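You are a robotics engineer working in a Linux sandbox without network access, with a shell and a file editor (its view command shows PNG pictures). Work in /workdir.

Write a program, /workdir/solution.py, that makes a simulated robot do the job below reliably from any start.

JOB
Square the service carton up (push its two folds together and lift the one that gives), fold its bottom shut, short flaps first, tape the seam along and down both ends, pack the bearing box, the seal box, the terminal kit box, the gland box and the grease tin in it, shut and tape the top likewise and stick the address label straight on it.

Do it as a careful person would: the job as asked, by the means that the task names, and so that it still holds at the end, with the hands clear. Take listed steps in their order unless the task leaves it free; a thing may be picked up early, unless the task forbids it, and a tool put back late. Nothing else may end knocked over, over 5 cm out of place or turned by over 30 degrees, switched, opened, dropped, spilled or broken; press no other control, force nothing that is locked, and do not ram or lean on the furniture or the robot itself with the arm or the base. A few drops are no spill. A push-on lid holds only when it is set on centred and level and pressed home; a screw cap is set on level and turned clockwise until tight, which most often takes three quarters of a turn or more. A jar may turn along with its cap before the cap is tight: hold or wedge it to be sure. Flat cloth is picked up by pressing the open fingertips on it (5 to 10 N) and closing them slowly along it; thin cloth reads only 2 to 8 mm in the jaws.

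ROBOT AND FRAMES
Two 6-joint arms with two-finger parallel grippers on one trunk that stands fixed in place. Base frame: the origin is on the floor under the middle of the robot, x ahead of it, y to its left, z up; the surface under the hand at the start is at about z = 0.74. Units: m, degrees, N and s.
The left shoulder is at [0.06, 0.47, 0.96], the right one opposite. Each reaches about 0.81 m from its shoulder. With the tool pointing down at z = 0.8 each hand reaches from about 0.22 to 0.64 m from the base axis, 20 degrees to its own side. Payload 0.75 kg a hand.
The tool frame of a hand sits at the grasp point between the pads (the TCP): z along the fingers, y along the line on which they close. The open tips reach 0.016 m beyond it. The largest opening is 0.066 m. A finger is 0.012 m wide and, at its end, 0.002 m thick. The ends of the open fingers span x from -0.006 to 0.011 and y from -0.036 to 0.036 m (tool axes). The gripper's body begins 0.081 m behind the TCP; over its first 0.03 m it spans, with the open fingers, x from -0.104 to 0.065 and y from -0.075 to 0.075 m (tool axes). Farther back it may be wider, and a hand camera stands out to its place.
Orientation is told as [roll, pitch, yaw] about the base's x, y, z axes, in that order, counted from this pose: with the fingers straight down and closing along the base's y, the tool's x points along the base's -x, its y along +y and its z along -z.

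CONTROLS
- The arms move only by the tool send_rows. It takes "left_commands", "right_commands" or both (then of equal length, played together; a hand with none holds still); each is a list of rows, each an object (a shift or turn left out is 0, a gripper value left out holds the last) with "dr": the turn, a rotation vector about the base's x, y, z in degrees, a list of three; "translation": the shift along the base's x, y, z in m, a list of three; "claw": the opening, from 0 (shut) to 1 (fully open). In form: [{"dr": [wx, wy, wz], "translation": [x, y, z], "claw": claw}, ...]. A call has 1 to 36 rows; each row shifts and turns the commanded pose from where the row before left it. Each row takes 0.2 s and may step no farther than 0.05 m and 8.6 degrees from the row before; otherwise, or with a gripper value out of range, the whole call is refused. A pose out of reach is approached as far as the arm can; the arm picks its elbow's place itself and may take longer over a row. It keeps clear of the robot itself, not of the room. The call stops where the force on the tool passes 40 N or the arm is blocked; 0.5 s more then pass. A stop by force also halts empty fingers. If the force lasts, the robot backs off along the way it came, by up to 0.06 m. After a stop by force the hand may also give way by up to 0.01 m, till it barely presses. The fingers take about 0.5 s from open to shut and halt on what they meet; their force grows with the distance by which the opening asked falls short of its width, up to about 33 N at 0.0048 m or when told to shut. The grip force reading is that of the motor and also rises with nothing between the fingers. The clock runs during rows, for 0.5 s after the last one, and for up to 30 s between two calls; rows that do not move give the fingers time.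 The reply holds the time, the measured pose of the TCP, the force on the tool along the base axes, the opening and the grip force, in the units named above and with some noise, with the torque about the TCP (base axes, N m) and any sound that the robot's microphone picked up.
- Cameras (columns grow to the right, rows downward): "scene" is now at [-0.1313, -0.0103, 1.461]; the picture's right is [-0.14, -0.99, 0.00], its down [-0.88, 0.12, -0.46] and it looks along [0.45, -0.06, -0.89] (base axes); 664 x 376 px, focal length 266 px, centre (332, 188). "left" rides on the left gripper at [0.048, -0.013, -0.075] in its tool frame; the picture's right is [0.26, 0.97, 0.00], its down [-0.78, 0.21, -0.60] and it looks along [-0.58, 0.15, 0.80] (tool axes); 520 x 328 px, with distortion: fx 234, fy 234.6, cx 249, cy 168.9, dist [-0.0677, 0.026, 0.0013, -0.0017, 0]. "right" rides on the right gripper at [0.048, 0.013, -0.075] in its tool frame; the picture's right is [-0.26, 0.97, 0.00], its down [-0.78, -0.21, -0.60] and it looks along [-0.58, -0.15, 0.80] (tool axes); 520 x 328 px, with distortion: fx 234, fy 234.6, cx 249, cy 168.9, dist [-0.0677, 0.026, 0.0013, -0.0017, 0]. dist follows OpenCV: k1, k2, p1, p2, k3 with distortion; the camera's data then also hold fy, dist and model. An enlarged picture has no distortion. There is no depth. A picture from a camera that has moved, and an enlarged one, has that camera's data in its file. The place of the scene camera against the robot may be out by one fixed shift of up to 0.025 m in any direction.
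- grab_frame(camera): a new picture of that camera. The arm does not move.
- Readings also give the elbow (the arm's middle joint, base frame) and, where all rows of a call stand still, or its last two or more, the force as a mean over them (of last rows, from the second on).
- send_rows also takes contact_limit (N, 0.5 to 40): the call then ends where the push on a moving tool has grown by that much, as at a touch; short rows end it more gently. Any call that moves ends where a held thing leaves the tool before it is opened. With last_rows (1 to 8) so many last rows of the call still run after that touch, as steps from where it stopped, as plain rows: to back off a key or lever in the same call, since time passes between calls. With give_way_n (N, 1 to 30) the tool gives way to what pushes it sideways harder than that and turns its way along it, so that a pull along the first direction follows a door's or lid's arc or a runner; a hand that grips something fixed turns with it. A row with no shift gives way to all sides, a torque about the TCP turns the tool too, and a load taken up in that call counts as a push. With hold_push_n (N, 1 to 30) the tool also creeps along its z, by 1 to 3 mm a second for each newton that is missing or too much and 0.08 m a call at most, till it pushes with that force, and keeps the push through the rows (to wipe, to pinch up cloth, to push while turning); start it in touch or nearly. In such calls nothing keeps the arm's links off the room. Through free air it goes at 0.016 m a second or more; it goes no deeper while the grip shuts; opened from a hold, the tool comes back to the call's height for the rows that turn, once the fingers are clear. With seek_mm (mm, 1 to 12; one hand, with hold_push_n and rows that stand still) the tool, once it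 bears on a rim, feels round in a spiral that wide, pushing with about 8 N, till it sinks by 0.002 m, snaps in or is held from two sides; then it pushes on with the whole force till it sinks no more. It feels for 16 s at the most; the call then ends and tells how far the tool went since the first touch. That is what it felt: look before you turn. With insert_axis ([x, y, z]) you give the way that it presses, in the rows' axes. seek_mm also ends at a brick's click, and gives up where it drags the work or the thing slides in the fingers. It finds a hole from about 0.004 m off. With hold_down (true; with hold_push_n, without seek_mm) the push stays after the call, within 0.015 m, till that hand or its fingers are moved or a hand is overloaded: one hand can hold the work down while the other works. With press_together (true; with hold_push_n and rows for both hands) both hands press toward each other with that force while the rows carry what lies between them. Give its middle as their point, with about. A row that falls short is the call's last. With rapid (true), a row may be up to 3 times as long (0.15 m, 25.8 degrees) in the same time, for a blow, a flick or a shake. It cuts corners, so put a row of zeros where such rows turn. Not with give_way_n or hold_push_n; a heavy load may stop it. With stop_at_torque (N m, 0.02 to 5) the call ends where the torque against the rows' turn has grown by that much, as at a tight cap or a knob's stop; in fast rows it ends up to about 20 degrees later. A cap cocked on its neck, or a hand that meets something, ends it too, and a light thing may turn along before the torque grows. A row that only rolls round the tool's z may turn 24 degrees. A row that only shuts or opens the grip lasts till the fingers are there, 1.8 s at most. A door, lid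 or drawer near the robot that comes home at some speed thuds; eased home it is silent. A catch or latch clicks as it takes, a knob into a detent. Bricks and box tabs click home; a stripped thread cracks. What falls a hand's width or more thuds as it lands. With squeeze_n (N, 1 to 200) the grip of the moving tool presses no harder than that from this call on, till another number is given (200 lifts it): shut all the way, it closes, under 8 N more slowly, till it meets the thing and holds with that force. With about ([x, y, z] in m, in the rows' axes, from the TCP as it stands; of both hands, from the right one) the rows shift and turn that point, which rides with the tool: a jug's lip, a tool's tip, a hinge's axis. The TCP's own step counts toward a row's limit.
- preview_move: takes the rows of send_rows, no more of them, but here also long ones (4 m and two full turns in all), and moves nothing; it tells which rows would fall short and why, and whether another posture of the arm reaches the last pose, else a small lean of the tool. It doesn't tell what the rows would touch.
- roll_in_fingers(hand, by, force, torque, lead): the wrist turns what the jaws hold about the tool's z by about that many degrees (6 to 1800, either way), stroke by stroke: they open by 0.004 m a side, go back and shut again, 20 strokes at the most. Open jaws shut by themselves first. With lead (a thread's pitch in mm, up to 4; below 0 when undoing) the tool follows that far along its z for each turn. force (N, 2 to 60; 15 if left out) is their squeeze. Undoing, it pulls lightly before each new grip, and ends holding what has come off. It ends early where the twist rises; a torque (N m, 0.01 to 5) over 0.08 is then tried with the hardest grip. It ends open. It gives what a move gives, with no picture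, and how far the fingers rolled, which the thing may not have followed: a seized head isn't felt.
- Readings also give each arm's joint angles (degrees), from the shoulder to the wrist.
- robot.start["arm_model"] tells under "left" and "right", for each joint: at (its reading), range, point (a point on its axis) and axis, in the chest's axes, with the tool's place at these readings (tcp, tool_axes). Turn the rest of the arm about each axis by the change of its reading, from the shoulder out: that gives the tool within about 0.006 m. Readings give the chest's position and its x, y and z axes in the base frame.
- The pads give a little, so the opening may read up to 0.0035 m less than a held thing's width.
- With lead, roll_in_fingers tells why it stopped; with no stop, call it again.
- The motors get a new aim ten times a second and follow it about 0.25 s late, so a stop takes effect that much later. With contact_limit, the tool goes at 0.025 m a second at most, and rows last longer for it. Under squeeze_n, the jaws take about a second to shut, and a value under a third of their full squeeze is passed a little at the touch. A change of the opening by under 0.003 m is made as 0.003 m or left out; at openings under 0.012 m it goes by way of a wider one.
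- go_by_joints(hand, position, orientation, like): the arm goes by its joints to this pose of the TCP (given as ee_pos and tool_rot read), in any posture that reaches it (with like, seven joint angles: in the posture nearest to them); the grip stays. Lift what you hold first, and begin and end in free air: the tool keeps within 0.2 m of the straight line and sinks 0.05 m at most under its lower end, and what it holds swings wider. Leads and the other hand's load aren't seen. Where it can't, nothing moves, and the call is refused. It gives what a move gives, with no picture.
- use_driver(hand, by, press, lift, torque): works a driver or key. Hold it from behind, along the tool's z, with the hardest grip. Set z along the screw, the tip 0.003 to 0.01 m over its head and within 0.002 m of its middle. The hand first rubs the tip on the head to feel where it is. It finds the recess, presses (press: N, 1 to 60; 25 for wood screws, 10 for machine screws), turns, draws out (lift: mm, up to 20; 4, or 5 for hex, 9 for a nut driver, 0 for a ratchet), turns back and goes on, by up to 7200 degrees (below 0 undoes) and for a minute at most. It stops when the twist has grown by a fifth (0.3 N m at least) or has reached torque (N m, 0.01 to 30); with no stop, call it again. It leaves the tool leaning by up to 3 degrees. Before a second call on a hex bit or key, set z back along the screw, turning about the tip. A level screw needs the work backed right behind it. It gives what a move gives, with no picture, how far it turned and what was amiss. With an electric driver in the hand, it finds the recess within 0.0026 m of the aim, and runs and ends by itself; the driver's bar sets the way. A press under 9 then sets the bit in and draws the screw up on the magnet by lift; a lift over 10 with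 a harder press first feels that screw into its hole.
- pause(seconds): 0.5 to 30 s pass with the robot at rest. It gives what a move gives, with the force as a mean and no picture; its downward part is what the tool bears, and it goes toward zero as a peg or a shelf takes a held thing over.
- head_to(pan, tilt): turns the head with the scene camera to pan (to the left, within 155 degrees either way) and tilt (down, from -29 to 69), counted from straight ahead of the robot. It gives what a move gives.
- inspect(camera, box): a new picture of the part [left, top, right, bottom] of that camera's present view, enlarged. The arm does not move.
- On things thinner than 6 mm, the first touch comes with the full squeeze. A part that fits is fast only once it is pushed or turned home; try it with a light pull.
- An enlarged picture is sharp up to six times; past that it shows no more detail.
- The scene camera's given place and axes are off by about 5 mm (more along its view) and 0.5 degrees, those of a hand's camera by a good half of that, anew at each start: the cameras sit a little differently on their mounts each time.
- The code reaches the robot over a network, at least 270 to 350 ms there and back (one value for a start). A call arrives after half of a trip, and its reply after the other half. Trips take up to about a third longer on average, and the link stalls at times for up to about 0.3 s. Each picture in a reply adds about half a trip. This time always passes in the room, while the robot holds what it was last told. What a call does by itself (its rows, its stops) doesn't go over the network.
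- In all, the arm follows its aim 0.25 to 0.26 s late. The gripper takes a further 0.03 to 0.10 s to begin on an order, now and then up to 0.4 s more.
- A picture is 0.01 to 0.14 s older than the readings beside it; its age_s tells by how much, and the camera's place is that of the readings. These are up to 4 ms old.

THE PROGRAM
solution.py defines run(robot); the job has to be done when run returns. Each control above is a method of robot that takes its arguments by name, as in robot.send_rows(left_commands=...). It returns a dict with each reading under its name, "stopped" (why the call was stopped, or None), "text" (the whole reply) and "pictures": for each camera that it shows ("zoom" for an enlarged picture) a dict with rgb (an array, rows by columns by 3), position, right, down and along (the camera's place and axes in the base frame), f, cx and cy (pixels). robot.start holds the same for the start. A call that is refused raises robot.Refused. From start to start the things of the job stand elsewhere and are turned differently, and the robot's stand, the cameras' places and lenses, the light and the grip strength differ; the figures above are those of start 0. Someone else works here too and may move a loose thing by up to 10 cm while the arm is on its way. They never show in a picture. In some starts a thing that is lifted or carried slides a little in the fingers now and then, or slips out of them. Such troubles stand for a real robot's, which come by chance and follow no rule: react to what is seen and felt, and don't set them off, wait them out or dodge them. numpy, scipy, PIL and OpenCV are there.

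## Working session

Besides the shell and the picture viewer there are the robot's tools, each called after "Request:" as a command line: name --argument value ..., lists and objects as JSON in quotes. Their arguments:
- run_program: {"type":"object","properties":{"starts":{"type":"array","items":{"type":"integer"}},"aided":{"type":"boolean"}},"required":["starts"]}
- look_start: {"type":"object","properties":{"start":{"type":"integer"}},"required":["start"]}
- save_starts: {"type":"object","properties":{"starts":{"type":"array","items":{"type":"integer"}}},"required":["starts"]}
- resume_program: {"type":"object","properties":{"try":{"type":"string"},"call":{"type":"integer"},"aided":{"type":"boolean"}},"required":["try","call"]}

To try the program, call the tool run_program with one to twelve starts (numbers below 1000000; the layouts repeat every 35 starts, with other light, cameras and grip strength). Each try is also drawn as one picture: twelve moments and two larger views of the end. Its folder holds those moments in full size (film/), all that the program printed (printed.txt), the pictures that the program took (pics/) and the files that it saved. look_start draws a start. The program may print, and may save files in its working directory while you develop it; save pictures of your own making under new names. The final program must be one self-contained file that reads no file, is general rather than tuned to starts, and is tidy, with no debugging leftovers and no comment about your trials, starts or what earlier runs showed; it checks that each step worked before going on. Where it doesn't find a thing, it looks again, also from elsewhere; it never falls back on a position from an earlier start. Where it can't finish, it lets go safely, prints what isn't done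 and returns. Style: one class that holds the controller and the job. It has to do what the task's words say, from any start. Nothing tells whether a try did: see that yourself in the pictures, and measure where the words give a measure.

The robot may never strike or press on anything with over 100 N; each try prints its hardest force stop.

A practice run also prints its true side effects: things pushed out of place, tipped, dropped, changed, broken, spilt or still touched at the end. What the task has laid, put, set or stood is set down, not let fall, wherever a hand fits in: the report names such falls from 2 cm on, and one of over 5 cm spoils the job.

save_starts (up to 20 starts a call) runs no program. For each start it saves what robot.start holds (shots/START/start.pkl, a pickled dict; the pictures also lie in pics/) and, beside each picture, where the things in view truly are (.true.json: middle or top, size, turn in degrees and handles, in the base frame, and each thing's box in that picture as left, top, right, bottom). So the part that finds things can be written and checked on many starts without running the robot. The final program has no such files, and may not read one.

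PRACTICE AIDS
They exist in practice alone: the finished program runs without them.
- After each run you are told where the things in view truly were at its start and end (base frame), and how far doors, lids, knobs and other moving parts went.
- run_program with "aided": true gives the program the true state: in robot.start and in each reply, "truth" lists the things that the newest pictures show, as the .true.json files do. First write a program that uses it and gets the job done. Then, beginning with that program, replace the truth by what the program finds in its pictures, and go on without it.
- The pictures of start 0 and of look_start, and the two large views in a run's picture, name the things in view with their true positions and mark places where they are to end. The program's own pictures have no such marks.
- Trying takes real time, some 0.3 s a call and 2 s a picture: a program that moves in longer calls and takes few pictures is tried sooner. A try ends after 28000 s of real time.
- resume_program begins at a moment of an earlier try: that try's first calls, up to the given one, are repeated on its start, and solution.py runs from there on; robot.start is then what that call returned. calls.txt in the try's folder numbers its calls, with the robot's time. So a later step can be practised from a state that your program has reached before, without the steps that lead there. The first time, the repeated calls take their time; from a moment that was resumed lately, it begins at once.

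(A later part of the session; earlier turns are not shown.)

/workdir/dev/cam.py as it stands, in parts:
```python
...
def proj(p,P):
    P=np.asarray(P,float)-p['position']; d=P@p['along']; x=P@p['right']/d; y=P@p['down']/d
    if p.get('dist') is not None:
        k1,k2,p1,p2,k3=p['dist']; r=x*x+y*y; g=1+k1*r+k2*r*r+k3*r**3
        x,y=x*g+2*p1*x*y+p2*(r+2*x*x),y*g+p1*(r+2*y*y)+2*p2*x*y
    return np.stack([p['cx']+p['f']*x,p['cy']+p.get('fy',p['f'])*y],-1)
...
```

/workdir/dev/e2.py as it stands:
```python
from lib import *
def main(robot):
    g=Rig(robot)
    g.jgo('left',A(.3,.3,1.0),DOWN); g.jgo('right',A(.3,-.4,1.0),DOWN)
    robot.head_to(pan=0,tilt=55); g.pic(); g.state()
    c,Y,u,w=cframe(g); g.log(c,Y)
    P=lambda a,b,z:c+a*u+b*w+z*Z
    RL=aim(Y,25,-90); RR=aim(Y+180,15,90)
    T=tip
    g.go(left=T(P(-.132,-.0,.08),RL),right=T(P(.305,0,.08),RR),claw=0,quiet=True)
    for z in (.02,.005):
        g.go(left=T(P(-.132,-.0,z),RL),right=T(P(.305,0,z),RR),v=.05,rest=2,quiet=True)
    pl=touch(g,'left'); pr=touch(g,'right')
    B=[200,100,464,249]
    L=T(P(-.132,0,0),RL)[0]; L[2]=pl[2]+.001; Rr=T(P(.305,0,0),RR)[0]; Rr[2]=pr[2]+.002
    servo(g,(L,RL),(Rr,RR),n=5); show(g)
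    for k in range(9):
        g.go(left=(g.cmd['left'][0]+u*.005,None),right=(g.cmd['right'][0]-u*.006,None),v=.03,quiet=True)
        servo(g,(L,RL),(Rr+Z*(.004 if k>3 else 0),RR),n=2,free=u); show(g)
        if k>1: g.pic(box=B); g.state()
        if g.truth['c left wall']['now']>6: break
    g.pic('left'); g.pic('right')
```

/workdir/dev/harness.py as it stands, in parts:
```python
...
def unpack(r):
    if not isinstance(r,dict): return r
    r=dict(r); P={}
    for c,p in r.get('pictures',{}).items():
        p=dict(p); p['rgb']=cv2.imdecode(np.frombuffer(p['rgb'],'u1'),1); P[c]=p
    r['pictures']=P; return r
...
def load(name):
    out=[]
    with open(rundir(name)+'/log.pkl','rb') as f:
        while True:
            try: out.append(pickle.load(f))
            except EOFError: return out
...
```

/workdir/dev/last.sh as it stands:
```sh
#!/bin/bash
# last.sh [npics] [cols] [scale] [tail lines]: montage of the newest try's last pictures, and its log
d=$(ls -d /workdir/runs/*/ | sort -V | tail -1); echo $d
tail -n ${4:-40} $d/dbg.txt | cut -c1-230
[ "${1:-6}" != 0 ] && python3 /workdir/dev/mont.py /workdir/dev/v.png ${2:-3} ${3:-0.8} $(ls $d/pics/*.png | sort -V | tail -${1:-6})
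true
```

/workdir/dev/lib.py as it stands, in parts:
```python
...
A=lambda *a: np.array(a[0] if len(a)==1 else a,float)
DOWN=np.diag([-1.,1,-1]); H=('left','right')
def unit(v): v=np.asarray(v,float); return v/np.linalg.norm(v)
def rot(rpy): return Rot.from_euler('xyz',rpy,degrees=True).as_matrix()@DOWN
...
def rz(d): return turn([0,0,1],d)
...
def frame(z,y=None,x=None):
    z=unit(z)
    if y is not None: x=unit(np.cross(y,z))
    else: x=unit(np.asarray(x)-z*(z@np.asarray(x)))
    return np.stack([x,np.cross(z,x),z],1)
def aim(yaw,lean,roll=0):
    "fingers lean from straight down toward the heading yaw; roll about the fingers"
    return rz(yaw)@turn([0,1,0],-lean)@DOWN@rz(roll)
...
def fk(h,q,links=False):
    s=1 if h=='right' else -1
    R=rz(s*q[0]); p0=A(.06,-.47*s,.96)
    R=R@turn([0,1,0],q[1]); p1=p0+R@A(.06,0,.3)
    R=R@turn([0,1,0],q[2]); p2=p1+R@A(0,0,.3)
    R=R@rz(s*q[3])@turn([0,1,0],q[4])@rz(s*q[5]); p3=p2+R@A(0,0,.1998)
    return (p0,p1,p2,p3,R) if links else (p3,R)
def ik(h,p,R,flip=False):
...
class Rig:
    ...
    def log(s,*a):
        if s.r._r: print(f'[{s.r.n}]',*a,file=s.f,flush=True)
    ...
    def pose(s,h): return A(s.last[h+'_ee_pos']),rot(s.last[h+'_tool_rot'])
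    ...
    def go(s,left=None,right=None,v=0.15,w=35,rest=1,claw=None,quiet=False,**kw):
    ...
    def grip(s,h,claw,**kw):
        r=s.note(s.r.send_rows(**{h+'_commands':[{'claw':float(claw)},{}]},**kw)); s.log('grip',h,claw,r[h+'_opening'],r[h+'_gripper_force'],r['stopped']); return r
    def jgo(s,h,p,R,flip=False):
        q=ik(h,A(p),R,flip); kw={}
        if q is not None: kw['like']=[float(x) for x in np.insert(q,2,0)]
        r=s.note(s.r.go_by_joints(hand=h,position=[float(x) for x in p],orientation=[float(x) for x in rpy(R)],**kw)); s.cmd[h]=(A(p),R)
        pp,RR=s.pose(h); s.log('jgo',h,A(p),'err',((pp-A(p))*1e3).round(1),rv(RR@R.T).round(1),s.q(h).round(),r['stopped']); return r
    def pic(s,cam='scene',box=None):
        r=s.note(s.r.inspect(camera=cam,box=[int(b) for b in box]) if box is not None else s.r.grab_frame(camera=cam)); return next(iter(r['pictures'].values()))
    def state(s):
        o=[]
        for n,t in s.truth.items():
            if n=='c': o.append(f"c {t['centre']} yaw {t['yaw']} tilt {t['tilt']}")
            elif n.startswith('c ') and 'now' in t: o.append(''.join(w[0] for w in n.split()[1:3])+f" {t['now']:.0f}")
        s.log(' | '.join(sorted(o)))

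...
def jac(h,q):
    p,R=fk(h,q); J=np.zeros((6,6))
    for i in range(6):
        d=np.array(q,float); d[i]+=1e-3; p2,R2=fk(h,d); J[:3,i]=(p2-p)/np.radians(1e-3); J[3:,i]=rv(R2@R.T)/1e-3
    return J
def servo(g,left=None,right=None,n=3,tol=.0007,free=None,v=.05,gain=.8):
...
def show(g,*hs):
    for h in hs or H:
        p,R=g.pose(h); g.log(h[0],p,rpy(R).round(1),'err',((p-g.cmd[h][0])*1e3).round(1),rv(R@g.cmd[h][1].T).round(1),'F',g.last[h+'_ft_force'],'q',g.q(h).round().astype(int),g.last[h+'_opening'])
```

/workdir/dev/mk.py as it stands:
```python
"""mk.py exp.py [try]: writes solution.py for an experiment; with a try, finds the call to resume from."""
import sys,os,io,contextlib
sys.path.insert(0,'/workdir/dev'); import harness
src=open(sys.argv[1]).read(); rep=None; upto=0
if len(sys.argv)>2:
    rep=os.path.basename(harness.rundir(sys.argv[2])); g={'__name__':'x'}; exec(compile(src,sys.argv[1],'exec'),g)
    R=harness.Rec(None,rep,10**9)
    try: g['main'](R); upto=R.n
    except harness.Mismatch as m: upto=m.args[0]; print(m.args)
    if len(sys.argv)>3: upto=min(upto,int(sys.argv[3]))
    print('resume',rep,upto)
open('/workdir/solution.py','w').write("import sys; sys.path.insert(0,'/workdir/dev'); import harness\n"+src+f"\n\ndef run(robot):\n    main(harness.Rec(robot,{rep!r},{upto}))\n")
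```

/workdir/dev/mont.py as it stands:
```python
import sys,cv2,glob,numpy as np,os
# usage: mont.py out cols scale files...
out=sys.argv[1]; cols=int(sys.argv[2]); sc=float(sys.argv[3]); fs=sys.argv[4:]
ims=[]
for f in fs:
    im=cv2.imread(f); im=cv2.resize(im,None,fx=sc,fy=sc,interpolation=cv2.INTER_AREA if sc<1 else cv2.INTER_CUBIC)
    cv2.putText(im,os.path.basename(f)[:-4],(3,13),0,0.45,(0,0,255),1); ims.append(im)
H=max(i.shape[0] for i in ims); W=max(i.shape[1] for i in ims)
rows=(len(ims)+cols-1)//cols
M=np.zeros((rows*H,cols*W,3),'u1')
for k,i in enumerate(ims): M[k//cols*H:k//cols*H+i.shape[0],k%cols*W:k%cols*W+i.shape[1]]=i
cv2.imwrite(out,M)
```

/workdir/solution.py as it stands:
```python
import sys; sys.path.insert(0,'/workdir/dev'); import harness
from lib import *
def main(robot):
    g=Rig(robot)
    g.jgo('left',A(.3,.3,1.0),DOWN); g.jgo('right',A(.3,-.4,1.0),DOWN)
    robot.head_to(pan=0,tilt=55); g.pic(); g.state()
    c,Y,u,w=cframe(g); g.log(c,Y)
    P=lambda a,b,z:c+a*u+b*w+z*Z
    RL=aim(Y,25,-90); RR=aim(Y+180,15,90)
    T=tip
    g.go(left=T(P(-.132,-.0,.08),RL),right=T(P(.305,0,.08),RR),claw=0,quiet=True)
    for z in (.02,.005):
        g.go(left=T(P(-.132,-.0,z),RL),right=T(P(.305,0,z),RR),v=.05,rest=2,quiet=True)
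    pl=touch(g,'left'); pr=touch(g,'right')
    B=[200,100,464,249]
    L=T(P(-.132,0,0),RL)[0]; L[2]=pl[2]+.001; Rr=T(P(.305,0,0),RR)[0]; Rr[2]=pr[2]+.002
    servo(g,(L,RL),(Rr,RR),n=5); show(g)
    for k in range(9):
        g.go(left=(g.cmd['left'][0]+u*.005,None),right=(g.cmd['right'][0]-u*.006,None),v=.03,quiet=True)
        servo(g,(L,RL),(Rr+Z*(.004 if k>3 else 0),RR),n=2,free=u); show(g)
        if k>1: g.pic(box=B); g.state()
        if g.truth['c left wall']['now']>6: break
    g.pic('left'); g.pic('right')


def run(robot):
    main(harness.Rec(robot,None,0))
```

View /workdir/dev/v.png

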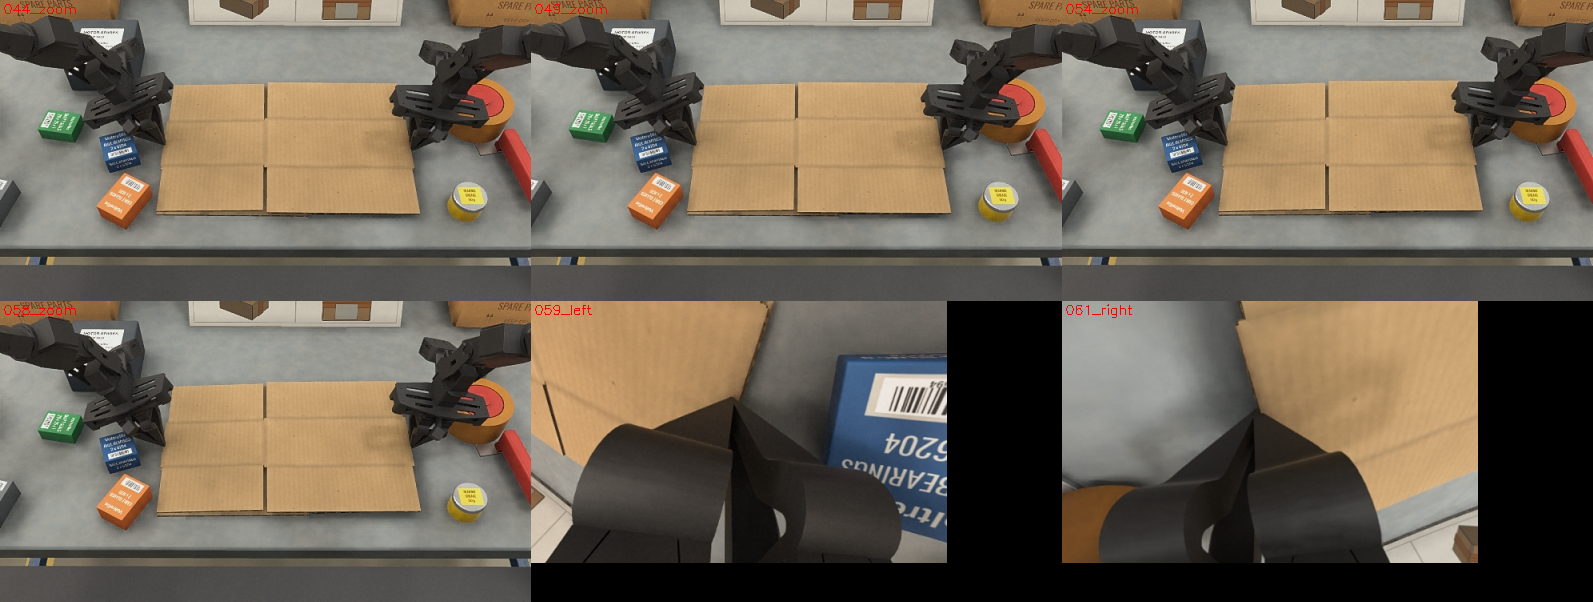

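```bash
cd /workdir; python3 dev/fitk.py 12 > /tmp/o.txt; head -4 /tmp/o.txt; tail -n +5 /tmp/o.txt | awk 'NR%4==0 || NR%4==1' | tail -22
```

```text
74
full [ 70.4 145.3 145.8 -23.7  35.8 -15.7  -3.2  -1.1] 2.4985353044206633 6.534096188002987
pos [ 71.3 172.7 242.3 150.9  83.5   0.   -3.1  -1.3] 2.423844856974692 6.534096188002987
damp [ 72.7 153.7 158.4 -23.1  41.4 -15.4  -3.3  -1.1] 2.470350731241506 6.534096188002987
12 r [-0.1  0.6  0.3 -0.   0.1  0.1] [ 0.1 -0.4  1.5 -0.   1.2  0.1] [-4.3 -2.1  3.8] [0.01 0.34 0.03]
12 l [-0.   0.4  0.8  0.  -0.1  0. ] [ 0.8 -0.3  2.2 -0.1  1.4  0. ] [-7.4  3.6  4. ] [-0.02 -0.03  0.04]
12 r [-0.1  0.5  0.6 -0.3  0.   0.4] [ 0.2 -0.1  2.1 -0.   1.3  0.1] [-6.  -2.7  3.3] [ 0.07  0.07 -0.05]
12 l [-0.1  0.1  0.8 -0.1 -0.2  0.2] [ 0.8 -1.   1.8  0.   1.4  0.1] [-7.4  3.6  5.3] [-0.1  -0.08  0.11]
12 r [-0.8  0.3  0.8 -0.7 -0.1  0.3] [-0.9  0.9  3.8 -0.5  1.6  0.1] [-8.9 -6.8  2.4] [ 0.05 -0.21 -0.19]
12 l [-0.8  0.2  0.5 -0.4 -0.   0.2] [-0.7 -1.6  0.5 -0.3  0.5 -0.1] [-2.8  4.2  5.2] [ 0.14 -0.11 -0.05]
12 r [-1.1  0.7 -0.  -0.7  0.3  0.3] [-1.6 -1.1 -0.8 -0.5 -0.3 -0.1] [ 2.4 -3.2  2.4] [-0.11  0.11  0.12]
12 l [-1.5 -0.   0.8  0.  -0.1 -0.4] [-1.9 -2.1  0.6 -0.3  0.7  0.1] [-2.4  6.9  7.1] [-0.05  0.25 -0.01]
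12 r [-2.   1.   0.2 -0.4 -0.1  0. ] [-2.5 -0.9 -0.3 -0.5 -0.1  0.1] [ 2.1 -5.5  2.8] [0.04 0.27 0.02]
12 l [-1.9  0.3 -0.1  0.   0.   0. ] [-3.  -4.6 -3.8  0.3 -1.2  0.1] [7.5 2.  7.7] [-0.08  0.36 -0.05]
12 r [-2.7  1.2  0.5 -0.3 -0.4 -0.5] [-2.8  0.9  2.3 -0.9  0.5  0.1] [-2.9 -8.6  0.4] [ 0.03 -0.17 -0.1 ]
12 l [-2.4  0.1  0.1 -0.4 -0.2 -0.1] [-3.6 -4.7 -2.6 -0.4 -0.8 -0.1] [4.6 6.1 9.6] [ 0.13  0.1  -0.17]
12 r [-2.7  2.1  0.  -0.7 -0.4  0.5] [-3.9  1.4 -1.5 -0.7 -1.9  0.2] [ 9.  -4.6 -6.7] [ 0.08 -0.18 -0.22]
12 l [-3.  -0.1  0.5 -0.3 -0.2 -0.4] [-2.8 -2.8  1.6 -0.7  0.9  0.1] [-5.8 11.5  9.8] [ 0.   -0.24  0.22]
12 r [-3.   2.1  0.5 -1.4  0.2  0.6] [-4.4  1.8  0.5 -1.4 -0.6 -0. ] [ 5.8 -8.8 -4. ] [-0.2   0.36  0.14]
12 l [-3.4  0.2 -0.1 -0.3 -0.4 -0.2] [-4.9 -5.9 -4.3 -0.3 -1.5 -0.1] [ 9.   6.1 10.8] [ 0.17  0.23 -0.19]
12 r [-3.9  2.   1.1 -0.7  0.1 -0.3] [-5.   3.1  3.5 -1.6  0.6  0.2] [ -0.9 -13.3  -3.9] [ 0.    0.2  -0.11]
12 l [-3.9 -0.1  0.2 -0.7 -0.2  0.2] [-4.7 -3.6  0.5 -0.8  0.1  0.1] [-2.  13.2 10.5] [ 0.04 -0.25  0.23]
12 r [-3.9  2.3  0.3 -1.5  0.4  0.8] [-5.3  2.3 -0.3 -1.3 -1.5  0.1] [ 8.9 -8.6 -7.4] [-0.02  0.05 -0.1 ]
12 l [-4.6 -0.2  0.5 -0.5 -0.1 -0.3] [-5.6 -3.7  2.3 -1.3  0.9  0.1] [-5.8 18.9 13.3] [ 0.01 -0.24  0.2 ]
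12 r [-4.7  1.9  0.6 -1.6  0.4  0.3] [-6.7  2.9  2.1 -1.9 -0.3  0.1] [  4.7 -14.8  -5.4] [ 0.01  0.35 -0.04]
12 l [-4.9  0.1 -0.3 -0.9  0.3  0.2] [-6.8 -6.7 -3.7 -0.8 -1.3 -0.1] [ 8.5 11.5 13.8] [ 0.21  0.27 -0.25]
```

```bash
cd /workdir; cat >> dev/lib.py <<'EOF'
KJ=A(78,180,180,50,50,20); SAG=A(0,.55,.35,0,0,0)
def lead(h,p,R,F=(0,0,0),M=(0,0,0)):
    "command that holds the pose while the hand exerts F, M"
    q=ik(h,A(p),R); return fk(h,q-SAG+np.degrees(jac(h,q).T@np.r_[F,M]/KJ))
EOF
cat >> dev/e2.py <<'EOF'
    L=g.pose('left')[0]; Rr=g.pose('right')[0]
    for f,dz in ((18,.005),(18,.015),(22,.015),(26,.015),(30,.015),(34,.015)):
        g.go(left=lead('left',L,RL,u*f-Z*5),right=lead('right',Rr+Z*dz,RR,-u*f),v=.02,quiet=True); show(g)
        g.pic(box=B); g.state()
        if g.truth['c left wall']['now']>4: break
EOF
python3 dev/mk.py dev/e2.py 12
```

```text
(50, 'end of log')
resume 012_start21 50
```

Request:
resume_program --try "012_start21" --call 50 --aided true

```text
start 21: the program ran to its end; ended at 77 s after 12 calls; force stops 0; side effects: none; picture: runs/013_start21/film.png
truly, at the start (base frame, m): service carton middle [0.44, 0.035, 0.742], turned -90.0 degrees; bearing box middle [0.418, 0.226, 0.757], turned -71.0 degrees; service carton inside top [0.395, 0.035, 0.828], turned -90.0 degrees; seal box middle [0.474, 0.336, 0.752], turned 170.0 degrees; terminal kit box middle [0.316, 0.41, 0.758], turned 76.0 degrees; gland box middle [0.322, 0.205, 0.756], turned 61.0 degrees; grease tin middle [0.32, -0.32, 0.758], turned -90.0 degrees; address label middle [0.59, 0.28, 0.815], turned -90.0 degrees; service carton front bottom flap middle [0.346, 0.035, 0.742], turned to 0.0 degrees (shut 90.0, open 0.0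); service carton left bottom flap middle [0.35, 0.07, 0.749], turned to 0.0 degrees (shut 90.0, open 0.0); service carton back bottom flap middle [0.346, -0.135, 0.752], turned to 0.0 degrees (shut 90.0, open 0.0); service carton left wall middle [0.44, 0.07, 0.749], turned to 2.0 degrees (shut 90.0, open 0.0); service carton back wall middle [0.44, -0.135, 0.752], turned to 178.0 degrees (shut 90.0, open 0.0); label feeder middle [0.616, 0.28, 0.777], turned -90.0 degrees; service carton left top flap middle [0.53, 0.07, 0.749], turned to 0.0 degrees (shut 90.0, open 0.0); service carton front top flap middle [0.534, 0.035, 0.742], turned to 0.0 degrees (shut 90.0, open 0.0)
truly, at the end (base frame, m): service carton middle [0.432, 0.076, 0.742], turned -90.0 degrees; bearing box middle [0.418, 0.229, 0.757], turned -72.0 degrees; service carton inside top [0.387, 0.076, 0.828], turned -90.0 degrees; seal box middle [0.474, 0.336, 0.752], turned 170.0 degrees; terminal kit box middle [0.316, 0.41, 0.758], turned 76.0 degrees; gland box middle [0.317, 0.226, 0.756], turned 75.0 degrees; grease tin middle [0.32, -0.32, 0.758], turned -90.0 degrees; address label middle [0.59, 0.28, 0.815], turned -90.0 degrees; service carton left wall middle [0.432, 0.111, 0.749], turned to 2.0 degrees (shut 90.0, open 0.0); service carton left bottom flap middle [0.342, 0.111, 0.749], turned to -0.2 degrees (shut 90.0, open 0.0); service carton front bottom flap middle [0.338, 0.076, 0.742], turned to 0.3 degrees (shut 90.0, open 0.0); service carton right bottom flap middle [0.342, -0.129, 0.745], turned to 0.0 degrees (shut 90.0, open 0.0); service carton back wall middle [0.432, -0.094, 0.752], turned to 178.0 degrees (shut 90.0, open 0.0); service carton back bottom flap middle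 [0.338, -0.094, 0.752], turned to -0.0 degrees (shut 90.0, open 0.0); service carton left top flap middle [0.522, 0.112, 0.749], turned to -0.3 degrees (shut 90.0, open 0.0); service carton front top flap middle [0.526, 0.076, 0.742], turned to 0.5 degrees (shut 90.0, open 0.0)
truly, parts that move: service carton front bottom flap turns from 90 (shut) to 0 (open) degrees: 0 at the start, 0 to 0.3 on the way, 0.3 at the end; service carton left bottom flap turns from 90 (shut) to 0 (open) degrees: 0 at the start, -0.2 to 0 on the way, -0.2 at the end; service carton back bottom flap turns from 90 (shut) to 0 (open) degrees: 0 at the start, 0 to 0 on the way, -0 at the end; service carton left wall turns from 90 (shut) to 0 (open) degrees: 2 at the start, 2 to 2 on the way, 2 at the end; service carton back wall turns from 90 (shut) to 0 (open) degrees: 178 at the start, 178 to 178 on the way, 178 at the end; service carton left top flap turns from 90 (shut) to 0 (open) degrees: 0 at the start, -0.3 to 0 on the way, -0.3 at the end; service carton front top flap turns from 90 (shut) to 0 (open) degrees: 0 at the start, 0 to 0.5 on the way, 0.5 at the end; service carton back top flap turns from 90 (shut) to 0 (open) degrees: 0 at the start, 0 to 0 on the way, 0 at the end
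```

```bash
cd /workdir; dev/last.sh 3 3 0.8 20
```

```text
/workdir/runs/013_start21/
[47] r [ 0.4424 -0.2575  0.7649] [14.9 -0.3 -0.1] err [ 10.8 -39.  -16.4] [-2.2  1.9 -3.8] F [4.3, -12.8, -2.9] q [ 23  33 105  22  38   6] 0.0
[48] bb 0 | bt 0 | bw 178 | c [0.442, 0.04, 0.743] yaw -90.0 tilt 1 | fb 0 | ft 0 | lb 0 | lt 0 | lw 2 | rb -0
[51] l [0.4186 0.1306 0.7613] [-26.2   0.3  -3.2] err [-1.9  8.3 -6.6] [0.8 0.9 0.4] F [-5.0, 4.9, 3.6] q [35 39 97 39 37  1] 0.0
[51] r [ 0.4276 -0.2236  0.7689] [16.3  0.   2.8] err [ -5.7 -10.1 -15.3] [-1.3  1.7 -0.3] F [-1.3, -2.2, -4.4] q [ 27  33 104  24  39   6] 0.0
[52] bb 0 | bt 0 | bw 178 | c [0.432, 0.076, 0.742] yaw -90.0 tilt 0 | fb 0 | ft 0 | lb -0 | lt -0 | lw 2 | rb 0 | rw 2
[53] l [0.4155 0.1266 0.7616] [-26.2   0.3  -3.7] err [-5.   4.3 -6.3] [ 0.8  0.9 -0.1] F [-5.4, 3.1, 2.6] q [35 39 97 39 37  1] 0.0
[53] r [ 0.4252 -0.2193  0.7777] [16.8  0.3  3.2] err [ -7.8  -5.9 -16.5] [-0.9  2.   0.1] F [1.8, 0.2, -6.9] q [ 28  32 104  24  40   6] 0.0
[54] bb 0 | bt 0 | bw 178 | c [0.432, 0.076, 0.742] yaw -90.0 tilt 0 | fb 0 | ft 0 | lb -0 | lt -0 | lw 2 | rb 0 | rw 2
[55] l [0.4092 0.1177 0.7627] [-26.4   0.3  -4.4] err [-6.1  4.6 -7.9] [ 1.1  1.  -0. ] F [-4.6, 3.6, 2.8] q [36 39 97 39 37  2] 0.0
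[55] r [ 0.4222 -0.2113  0.78  ] [17.   0.1  3.6] err [ -7.3  -7.2 -16.1] [-1.3  1.9 -0.2] F [1.1, 0.5, -6.0] q [ 29  31 104  24  40   7] 0.0
[56] bb 0 | bt 0 | bw 178 | c [0.432, 0.076, 0.742] yaw -90.0 tilt 0 | fb 0 | ft 0 | lb -0 | lt -0 | lw 2 | rb 0 | rw 2
[57] l [0.4047 0.1099 0.7641] [-27.    0.4  -5. ] err [-5.2  5.9 -9.3] [1.  1.2 0.2] F [-4.4, 4.2, 0.9] q [37 39 97 40 37  1] 0.0
[57] r [ 0.419  -0.2026  0.7828] [17.5  0.   4.3] err [ -6.7  -7.8 -15.4] [-1.3  2.  -0.2] F [-1.5, 0.9, -6.7] q [ 30  31 104  25  40   7] 0.0
[58] bb 0 | bt 0 | bw 178 | c [0.432, 0.076, 0.742] yaw -90.0 tilt 0 | fb 0 | ft 0 | lb -0 | lt -0 | lw 2 | rb 0 | rw 2
[59] l [0.3994 0.1011 0.7662] [-27.6   0.3  -5.7] err [ -4.9   6.2 -10. ] [1.  1.3 0.2] F [-0.3, 1.2, -0.1] q [38 39 96 41 37  1] 0.0
[59] r [ 0.4138 -0.1924  0.7849] [17.9 -0.1  5.1] err [ -7.9  -6.8 -15.3] [-1.5  2.1 -0.1] F [1.9, 0.7, -5.7] q [ 31  31 104  25  40   7] 0.0
[60] bb -0 | bt 0 | bw 178 | c [0.432, 0.076, 0.742] yaw -90.0 tilt 0 | fb 0 | ft 0 | lb -0 | lt -0 | lw 2 | rb 0 | rw 2
[61] l [0.3926 0.0923 0.7669] [-27.8   0.1  -6.7] err [ -5.8   6.3 -12.2] [ 1.3  1.1 -0. ] F [-2.1, 1.8, -0.5] q [40 39 96 41 36  1] 0.0
[61] r [ 0.4107 -0.1829  0.7872] [18.7 -0.3  5.8] err [ -6.8  -6.4 -15. ] [-1.2  2.  -0. ] F [5.0, 2.0, -5.5] q [ 32  31 103  26  40   7] 0.0
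[62] bb -0 | bt 0 | bw 178 | c [0.432, 0.076, 0.742] yaw -90.0 tilt 0 | fb 0 | ft 0 | lb -0 | lt -0 | lw 2 | rb 0 | rw 2
```

View /workdir/dev/v.png

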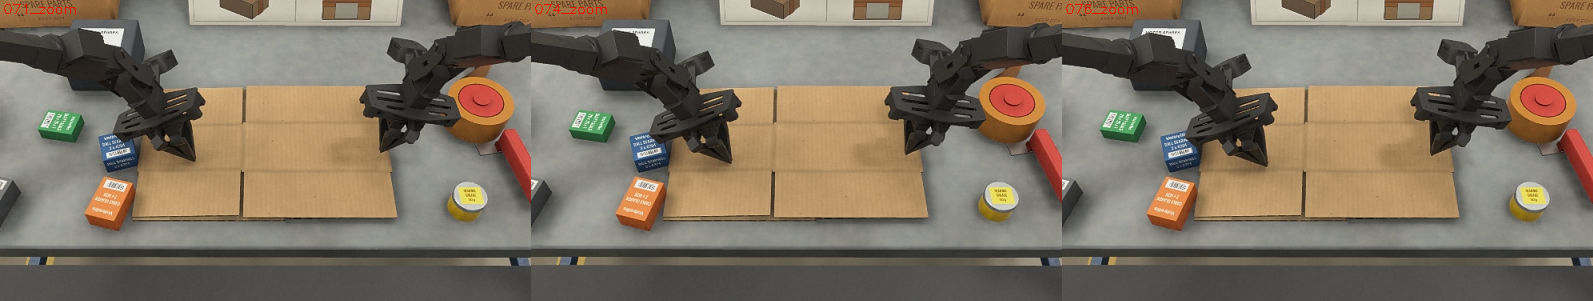

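```bash
cd /workdir
cat > dev/e3.py <<'EOF'
from lib import *
from cam import *
def main(robot):
    g=Rig(robot)
    g.jgo('left',A(.25,.5,1.1),DOWN)
    robot.head_to(pan=0,tilt=55); p=g.pic()
    tcp=A(.27,-.03,1.0); d=unit(tcp-p['position'])
    for k,(roll,claw) in enumerate(((0,1),(0,0),(90,0),(90,1))):
        R=frame(np.cross(d,np.cross(A(0,1,0),d)),x=-d)@rz(roll)
        g.jgo('right',tcp,R); g.grip('right',claw); servo(g,right=(tcp,R)); show(g,'right')
        c=proj(p,tcp-R[:,2]*.07); g.pic(box=[c[0]-66,c[1]-56,c[0]+66,c[1]+56])
EOF
python3 dev/mk.py dev/e3.py
```

```text
(no output)
```

Request:
run_program --starts '[21]'

```text
start 21: the program ran to its end; ended at 35 s after 26 calls; force stops 0; side effects: none; picture: runs/014_start21/film.png
truly, at the start (base frame, m): service carton middle [0.44, 0.035, 0.742], turned -90.0 degrees; bearing box middle [0.418, 0.226, 0.757], turned -71.0 degrees; service carton inside top [0.395, 0.035, 0.828], turned -90.0 degrees; seal box middle [0.474, 0.336, 0.752], turned 170.0 degrees; terminal kit box middle [0.316, 0.41, 0.758], turned 76.0 degrees; gland box middle [0.322, 0.205, 0.756], turned 61.0 degrees; grease tin middle [0.32, -0.32, 0.758], turned -90.0 degrees; address label middle [0.59, 0.28, 0.815], turned -90.0 degrees; service carton front bottom flap middle [0.346, 0.035, 0.742], turned to 0.0 degrees (shut 90.0, open 0.0); service carton left bottom flap middle [0.35, 0.07, 0.749], turned to 0.0 degrees (shut 90.0, open 0.0); service carton back bottom flap middle [0.346, -0.135, 0.752], turned to 0.0 degrees (shut 90.0, open 0.0); service carton left wall middle [0.44, 0.07, 0.749], turned to 2.0 degrees (shut 90.0, open 0.0); service carton back wall middle [0.44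, -0.135, 0.752], turned to 178.0 degrees (shut 90.0, open 0.0); label feeder middle [0.616, 0.28, 0.777], turned -90.0 degrees; service carton left top flap middle [0.53, 0.07, 0.749], turned to 0.0 degrees (shut 90.0, open 0.0); service carton front top flap middle [0.534, 0.035, 0.742], turned to 0.0 degrees (shut 90.0, open 0.0)
truly, at the end (base frame, m): service carton middle [0.44, 0.035, 0.742], turned -90.0 degrees; bearing box middle [0.418, 0.226, 0.757], turned -71.0 degrees; service carton inside top [0.395, 0.035, 0.828], turned -90.0 degrees; seal box middle [0.474, 0.336, 0.752], turned 170.0 degrees; terminal kit box middle [0.316, 0.41, 0.758], turned 76.0 degrees; gland box middle [0.322, 0.205, 0.756], turned 61.0 degrees; grease tin middle [0.32, -0.32, 0.758], turned -90.0 degrees; address label middle [0.59, 0.28, 0.815], turned -90.0 degrees; service carton front bottom flap middle [0.346, 0.035, 0.742], turned to 0.0 degrees (shut 90.0, open 0.0); service carton left bottom flap middle [0.35, 0.07, 0.749], turned to 0.0 degrees (shut 90.0, open 0.0); service carton back bottom flap middle [0.346, -0.135, 0.752], turned to 0.0 degrees (shut 90.0, open 0.0); service carton right bottom flap middle [0.35, -0.17, 0.745], turned to -0.0 degrees (shut 90.0, open 0.0); service carton left wall middle [0.44, 0.07, 0.749], turned to 2.0 degrees (shut 90.0, open 0.0); service carton back wall middle [0.44, -0.135, 0.752], turned to 178.0 degrees (shut 90.0, open 0.0); service carton front top flap middle [0.534, 0.035, 0.742], turned to 0.0 degrees (shut 90.0, open 0.0); service carton left top flap middle [0.53, 0.07, 0.749], turned to 0.0 degrees (shut 90.0, open 0.0)
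truly, parts that move: service carton front bottom flap turns from 90 (shut) to 0 (open) degrees: 0 at the start, 0 to 0 on the way, 0 at the end; service carton left bottom flap turns from 90 (shut) to 0 (open) degrees: 0 at the start, 0 to 0 on the way, 0 at the end; service carton back bottom flap turns from 90 (shut) to 0 (open) degrees: 0 at the start, 0 to 0 on the way, 0 at the end; service carton left wall turns from 90 (shut) to 0 (open) degrees: 2 at the start, 2 to 2 on the way, 2 at the end; service carton back wall turns from 90 (shut) to 0 (open) degrees: 178 at the start, 178 to 178 on the way, 178 at the end; service carton left top flap turns from 90 (shut) to 0 (open) degrees: 0 at the start, 0 to 0 on the way, 0 at the end; service carton front top flap turns from 90 (shut) to 0 (open) degrees: 0 at the start, 0 to 0 on the way, 0 at the end; service carton back top flap turns from 90 (shut) to 0 (open) degrees: 0 at the start, 0 to 0 on the way, 0 at the end
```

```bash
cd /workdir; dev/last.sh 0 3 0.8 20; python3 - <<'EOF'
import sys,glob; sys.path.insert(0,'/workdir/dev')
from lib import *; from cam import *; import harness
d=sorted(glob.glob('/workdir/runs/*'))[-1]; L=harness.load(d); ims=[]
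for name,kw,r in L:
    if 'right_ee_pos' in r: last=r
    if name=='inspect':
        p=harness.unpack(r)['pictures']['zoom']; t=A(last['right_ee_pos']); R=rot(last['right_tool_rot'])
        ax=0 if abs(R[:,0]@p['along'])<.5 else 1
        res=.0004; U,V=np.meshgrid(np.arange(.04,-.22,-res),np.arange(.11,-.11,-res))
        m=proj(p,t+U[...,None]*R[:,2]+V[...,None]*R[:,ax]).astype('f4'); im=cv2.remap(p['rgb'],m[...,0],m[...,1],cv2.INTER_CUBIC)[:,:,::-1]
        im=(255*(im/255.)**.6).astype('u1'); o=im.copy()
        for k in range(-12,12):
            x=int((.04-k*.02)/res); y=int((.11-k*.02)/res); cv2.line(o,(x,0),(x,999),(255,255,0)); cv2.line(o,(0,y),(999,y),(255,255,0))
            cv2.putText(im,str(k*20),(x,10),0,.35,(0,0,255)); cv2.putText(im,'xy'[ax]+str(k*20),(0,y),0,.35,(0,0,255))
        ims.append(cv2.addWeighted(im,.8,o,.2,0))
cv2.imwrite('dev/v.png',np.vstack([np.hstack(ims[:2]),np.hstack(ims[2:])]))
EOF
```

```text
/workdir/runs/014_start21/
[1] jgo left [0.25 0.5  1.1 ] err [ 2.8 -0.2 -2.4] [-0.   0.3  0.1] [ -9. -30. 111.  -0. 100.  -9.] None
[4] jgo right [ 0.27 -0.03  1.  ] err [ -1.8   1.2 -12.5] [-1.1  1.1  0.7] [ 50.  14. 128. 132.  59. -11.] None
[5] grip right 1 0.0659 0.0 None
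[7] r [ 0.2703 -0.0298  0.9996] [86.3 50.5 -4.8] err [  0.1   1.5 -12.7] [-1.5  1.   0.2] F [4.9, 6.2, -5.7] q [ 50  13 128 133  58 -12] 0.0659
[9] jgo right [ 0.27 -0.03  1.  ] err [ 0.2  0.  -3.1] [-0.3  0.2 -0. ] [ 50.  13. 128. 133.  58. -12.] None
[10] grip right 0 0.0 23.6 None
[13] r [ 0.2703 -0.0302  0.9963] [85.9 50.9 -5.1] err [ -0.   -0.2 -13.1] [-1.5  1.2 -0.1] F [3.7, 4.4, -4.1] q [ 50  13 128 133  58 -12] 0.0
[15] jgo right [ 0.27 -0.03  1.  ] err [-0.8 -0.3 -4.2] [-0.5  0.   0.2] [ 50.  13. 128. 133.  58.  78.] None
[16] grip right 0 0.0 22.9 None
[19] r [ 0.2706 -0.0306  0.9961] [ -86.6   39.1 -179.8] err [ -0.2  -1.6 -15.3] [-2.   1.1 -0.1] F [2.7, 2.2, -5.3] q [ 50  13 128 133  58  78] 0.0
[21] jgo right [ 0.27 -0.03  1.  ] err [ 0.5 -0.5 -3.5] [-0.4  0.  -0.2] [ 50.  13. 128. 133.  58.  78.] None
[22] grip right 1 0.0658 0.1 None
[25] r [ 0.2693 -0.0304  0.9964] [ -86.8   39.  -179.7] err [ -2.2  -1.7 -14.6] [-1.7  0.8  0.2] F [2.6, 2.7, -4.0] q [ 50  13 128 133  58  78] 0.0658
```

View /workdir/dev/v.png

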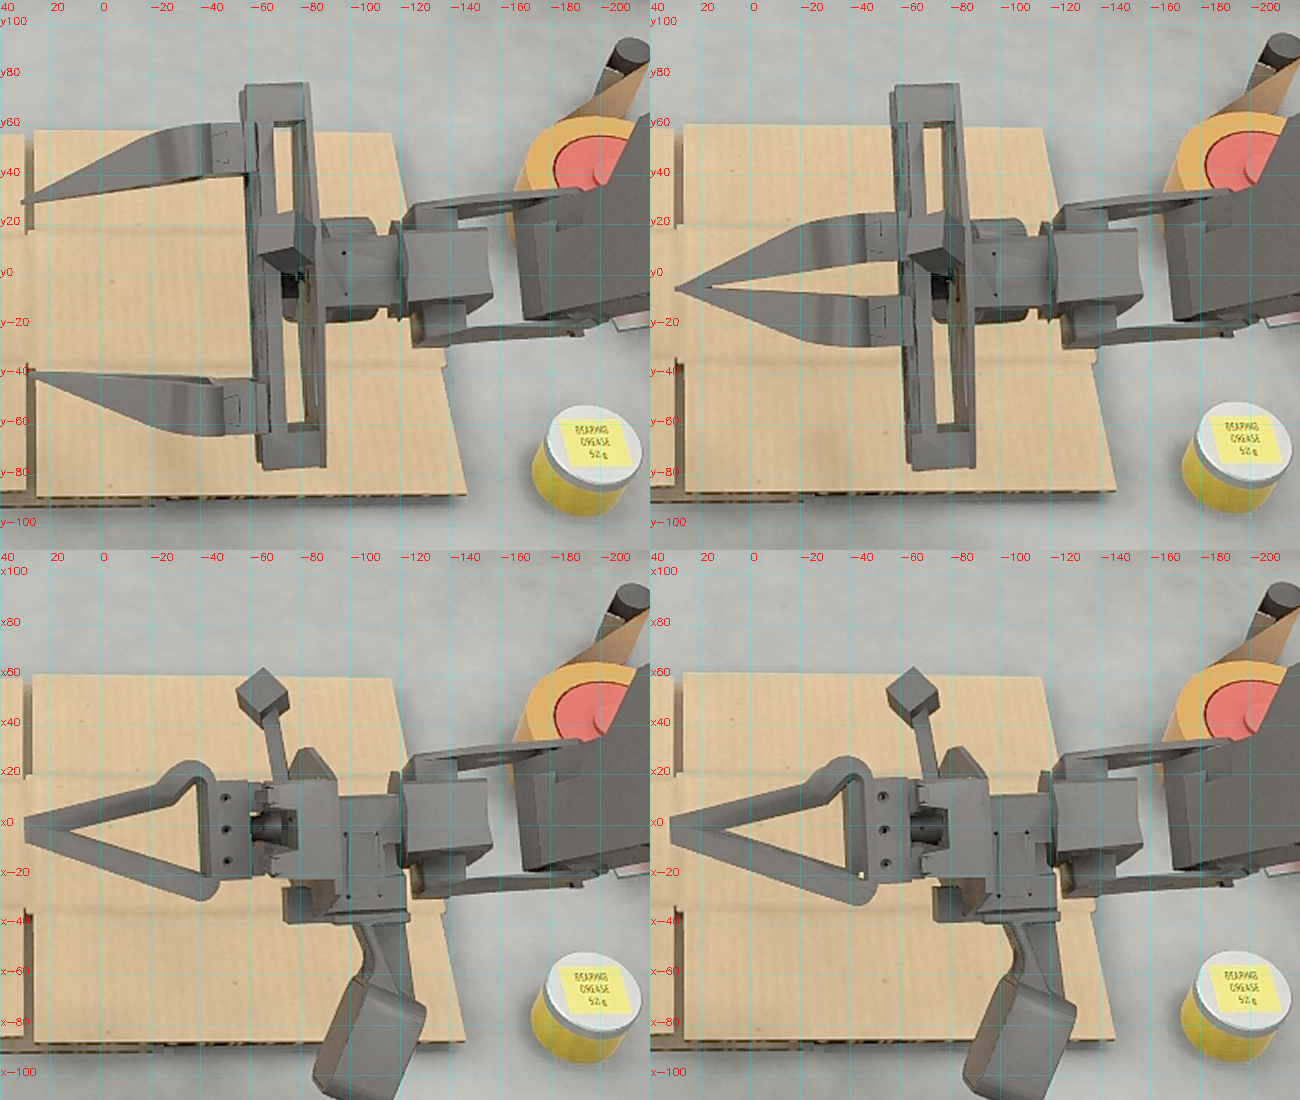

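```bash
cd /workdir
cat >> dev/lib.py <<'EOF'
def tstate(g,n):
    t=g.truth[n]; g.log(n,t['centre'],t.get('size'),'yaw',t['yaw'],'tilt',t['tilt'],t.get('foot_top_z'),t.get('handles',''),{k:v for k,v in t.items() if k not in('name','centre','size','yaw','tilt','foot_top_z','handles')})
def zoom(g,P,half=60,cam='scene'):
    from cam import proj
    if not hasattr(g,'p0'): g.p0=g.pic()
    c=proj(g.p0,A(P)); c=np.clip(c,[half*1.76,half],[664-half*1.76,376-half]); return g.pic(cam,[c[0]-half*1.76,c[1]-half,c[0]+half*1.76,c[1]+half])
EOF
cat > dev/e3.py <<'EOF'
from lib import *
from cam import *
def main(robot):
    g=Rig(robot)
    g.jgo('left',A(.25,.5,1.1),DOWN); g.jgo('right',A(.25,-.5,1.05),DOWN)
    robot.head_to(pan=-15,tilt=55); g.p0=g.pic()
    for lean in (0,45):
        t=g.truth['red tape gun']; tstate(g,'red tape gun'); G=rz(t['yaw']); c=A(t['centre'])
        R=aim(t['yaw'],lean,0); p=c+G@A(-.045,-.017,-.002)
        g.go(right=(p+Z*.08,R),claw=.75,quiet=True); g.go(right=(p+Z*.03,R),quiet=True); servo(g,right=(p+Z*.03,R)); g.pic('right')
        g.go(right=(g.cmd['right'][0]-Z*.03,None),v=.05,quiet=True);  servo(g,right=(p,R)); g.pic('right')
        g.grip('right',0); show(g,'right'); zoom(g,p); tstate(g,'red tape gun')
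        c0=g.cmd['right']
        g.go(right=(c0[0]+Z*.04,None),v=.03); zoom(g,p); tstate(g,'red tape gun')
        g.go(right=(c0[0]+Z*.09,None),v=.03); zoom(g,p); tstate(g,'red tape gun'); g.pic('right')
        g.go(right=c0,v=.03); g.grip('right',.75); g.go(right=(c0[0]+Z*.08,None),quiet=True); g.pic()
EOF
python3 dev/mk.py dev/e3.py
```

```text
(no output)
```

Request:
run_program --starts '[21]' --aided true

```text
start 21: the program ran to its end; ended at 71 s after 48 calls; force stops 0; side effects: none; picture: runs/015_start21/film.png
truly, at the start (base frame, m): service carton middle [0.44, 0.035, 0.742], turned -90.0 degrees; bearing box middle [0.418, 0.226, 0.757], turned -71.0 degrees; service carton inside top [0.395, 0.035, 0.828], turned -90.0 degrees; seal box middle [0.474, 0.336, 0.752], turned 170.0 degrees; terminal kit box middle [0.316, 0.41, 0.758], turned 76.0 degrees; gland box middle [0.322, 0.205, 0.756], turned 61.0 degrees; grease tin middle [0.32, -0.32, 0.758], turned -90.0 degrees; address label middle [0.59, 0.28, 0.815], turned -90.0 degrees; service carton front bottom flap middle [0.346, 0.035, 0.742], turned to 0.0 degrees (shut 90.0, open 0.0); service carton left bottom flap middle [0.35, 0.07, 0.749], turned to 0.0 degrees (shut 90.0, open 0.0); service carton back bottom flap middle [0.346, -0.135, 0.752], turned to 0.0 degrees (shut 90.0, open 0.0); service carton left wall middle [0.44, 0.07, 0.749], turned to 2.0 degrees (shut 90.0, open 0.0); service carton back wall middle [0.44, -0.135, 0.752], turned to 178.0 degrees (shut 90.0, open 0.0); label feeder middle [0.616, 0.28, 0.777], turned -90.0 degrees; service carton left top flap middle [0.53, 0.07, 0.749], turned to 0.0 degrees (shut 90.0, open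 0.0); service carton front top flap middle [0.534, 0.035, 0.742], turned to 0.0 degrees (shut 90.0, open 0.0)
truly, at the end (base frame, m): service carton middle [0.44, 0.035, 0.742], turned -90.0 degrees; bearing box middle [0.418, 0.226, 0.757], turned -71.0 degrees; service carton inside top [0.395, 0.035, 0.828], turned -90.0 degrees; seal box middle [0.474, 0.336, 0.752], turned 170.0 degrees; terminal kit box middle [0.316, 0.41, 0.758], turned 76.0 degrees; gland box middle [0.322, 0.205, 0.756], turned 61.0 degrees; grease tin middle [0.32, -0.32, 0.758], turned -90.0 degrees; address label middle [0.59, 0.28, 0.815], turned -90.0 degrees; red tape gun middle [0.465, -0.385, 0.769], turned 11.0 degrees; parcel tape roll middle [0.45, -0.615, 0.764], turned -90.0 degrees; service carton right wall middle [0.44, -0.17, 0.745], turned to 2.0 degrees (shut 90.0, open 0.0); service carton right bottom flap middle [0.35, -0.17, 0.745], turned to -0.0 degrees (shut 90.0, open 0.0); service carton right top flap middle [0.53, -0.17, 0.745], turned to -0.0 degrees (shut 90.0, open 0.0); service carton back wall middle [0.44, -0.135, 0.752], turned to 178.0 degrees (shut 90.0, open 0.0); service carton back bottom flap middle [0.346, -0.135, 0.752], turned to 0.0 degrees (shut 90.0, open 0.0); service carton back top flap middle [0.534, -0.135, 0.752], turned to 0.0 degrees (shut 90.0, open 0.0)
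truly, parts that move: service carton front bottom flap turns from 90 (shut) to 0 (open) degrees: 0 at the start, 0 to 0 on the way, 0 at the end; service carton left bottom flap turns from 90 (shut) to 0 (open) degrees: 0 at the start, 0 to 0 on the way, 0 at the end; service carton back bottom flap turns from 90 (shut) to 0 (open) degrees: 0 at the start, 0 to 0 on the way, 0 at the end; service carton left wall turns from 90 (shut) to 0 (open) degrees: 2 at the start, 2 to 2 on the way, 2 at the end; service carton back wall turns from 90 (shut) to 0 (open) degrees: 178 at the start, 178 to 178 on the way, 178 at the end; service carton left top flap turns from 90 (shut) to 0 (open) degrees: 0 at the start, 0 to 0 on the way, 0 at the end; service carton front top flap turns from 90 (shut) to 0 (open) degrees: 0 at the start, 0 to 0 on the way, 0 at the end; service carton back top flap turns from 90 (shut) to 0 (open) degrees: 0 at the start, 0 to 0 on the way, 0 at the end
```

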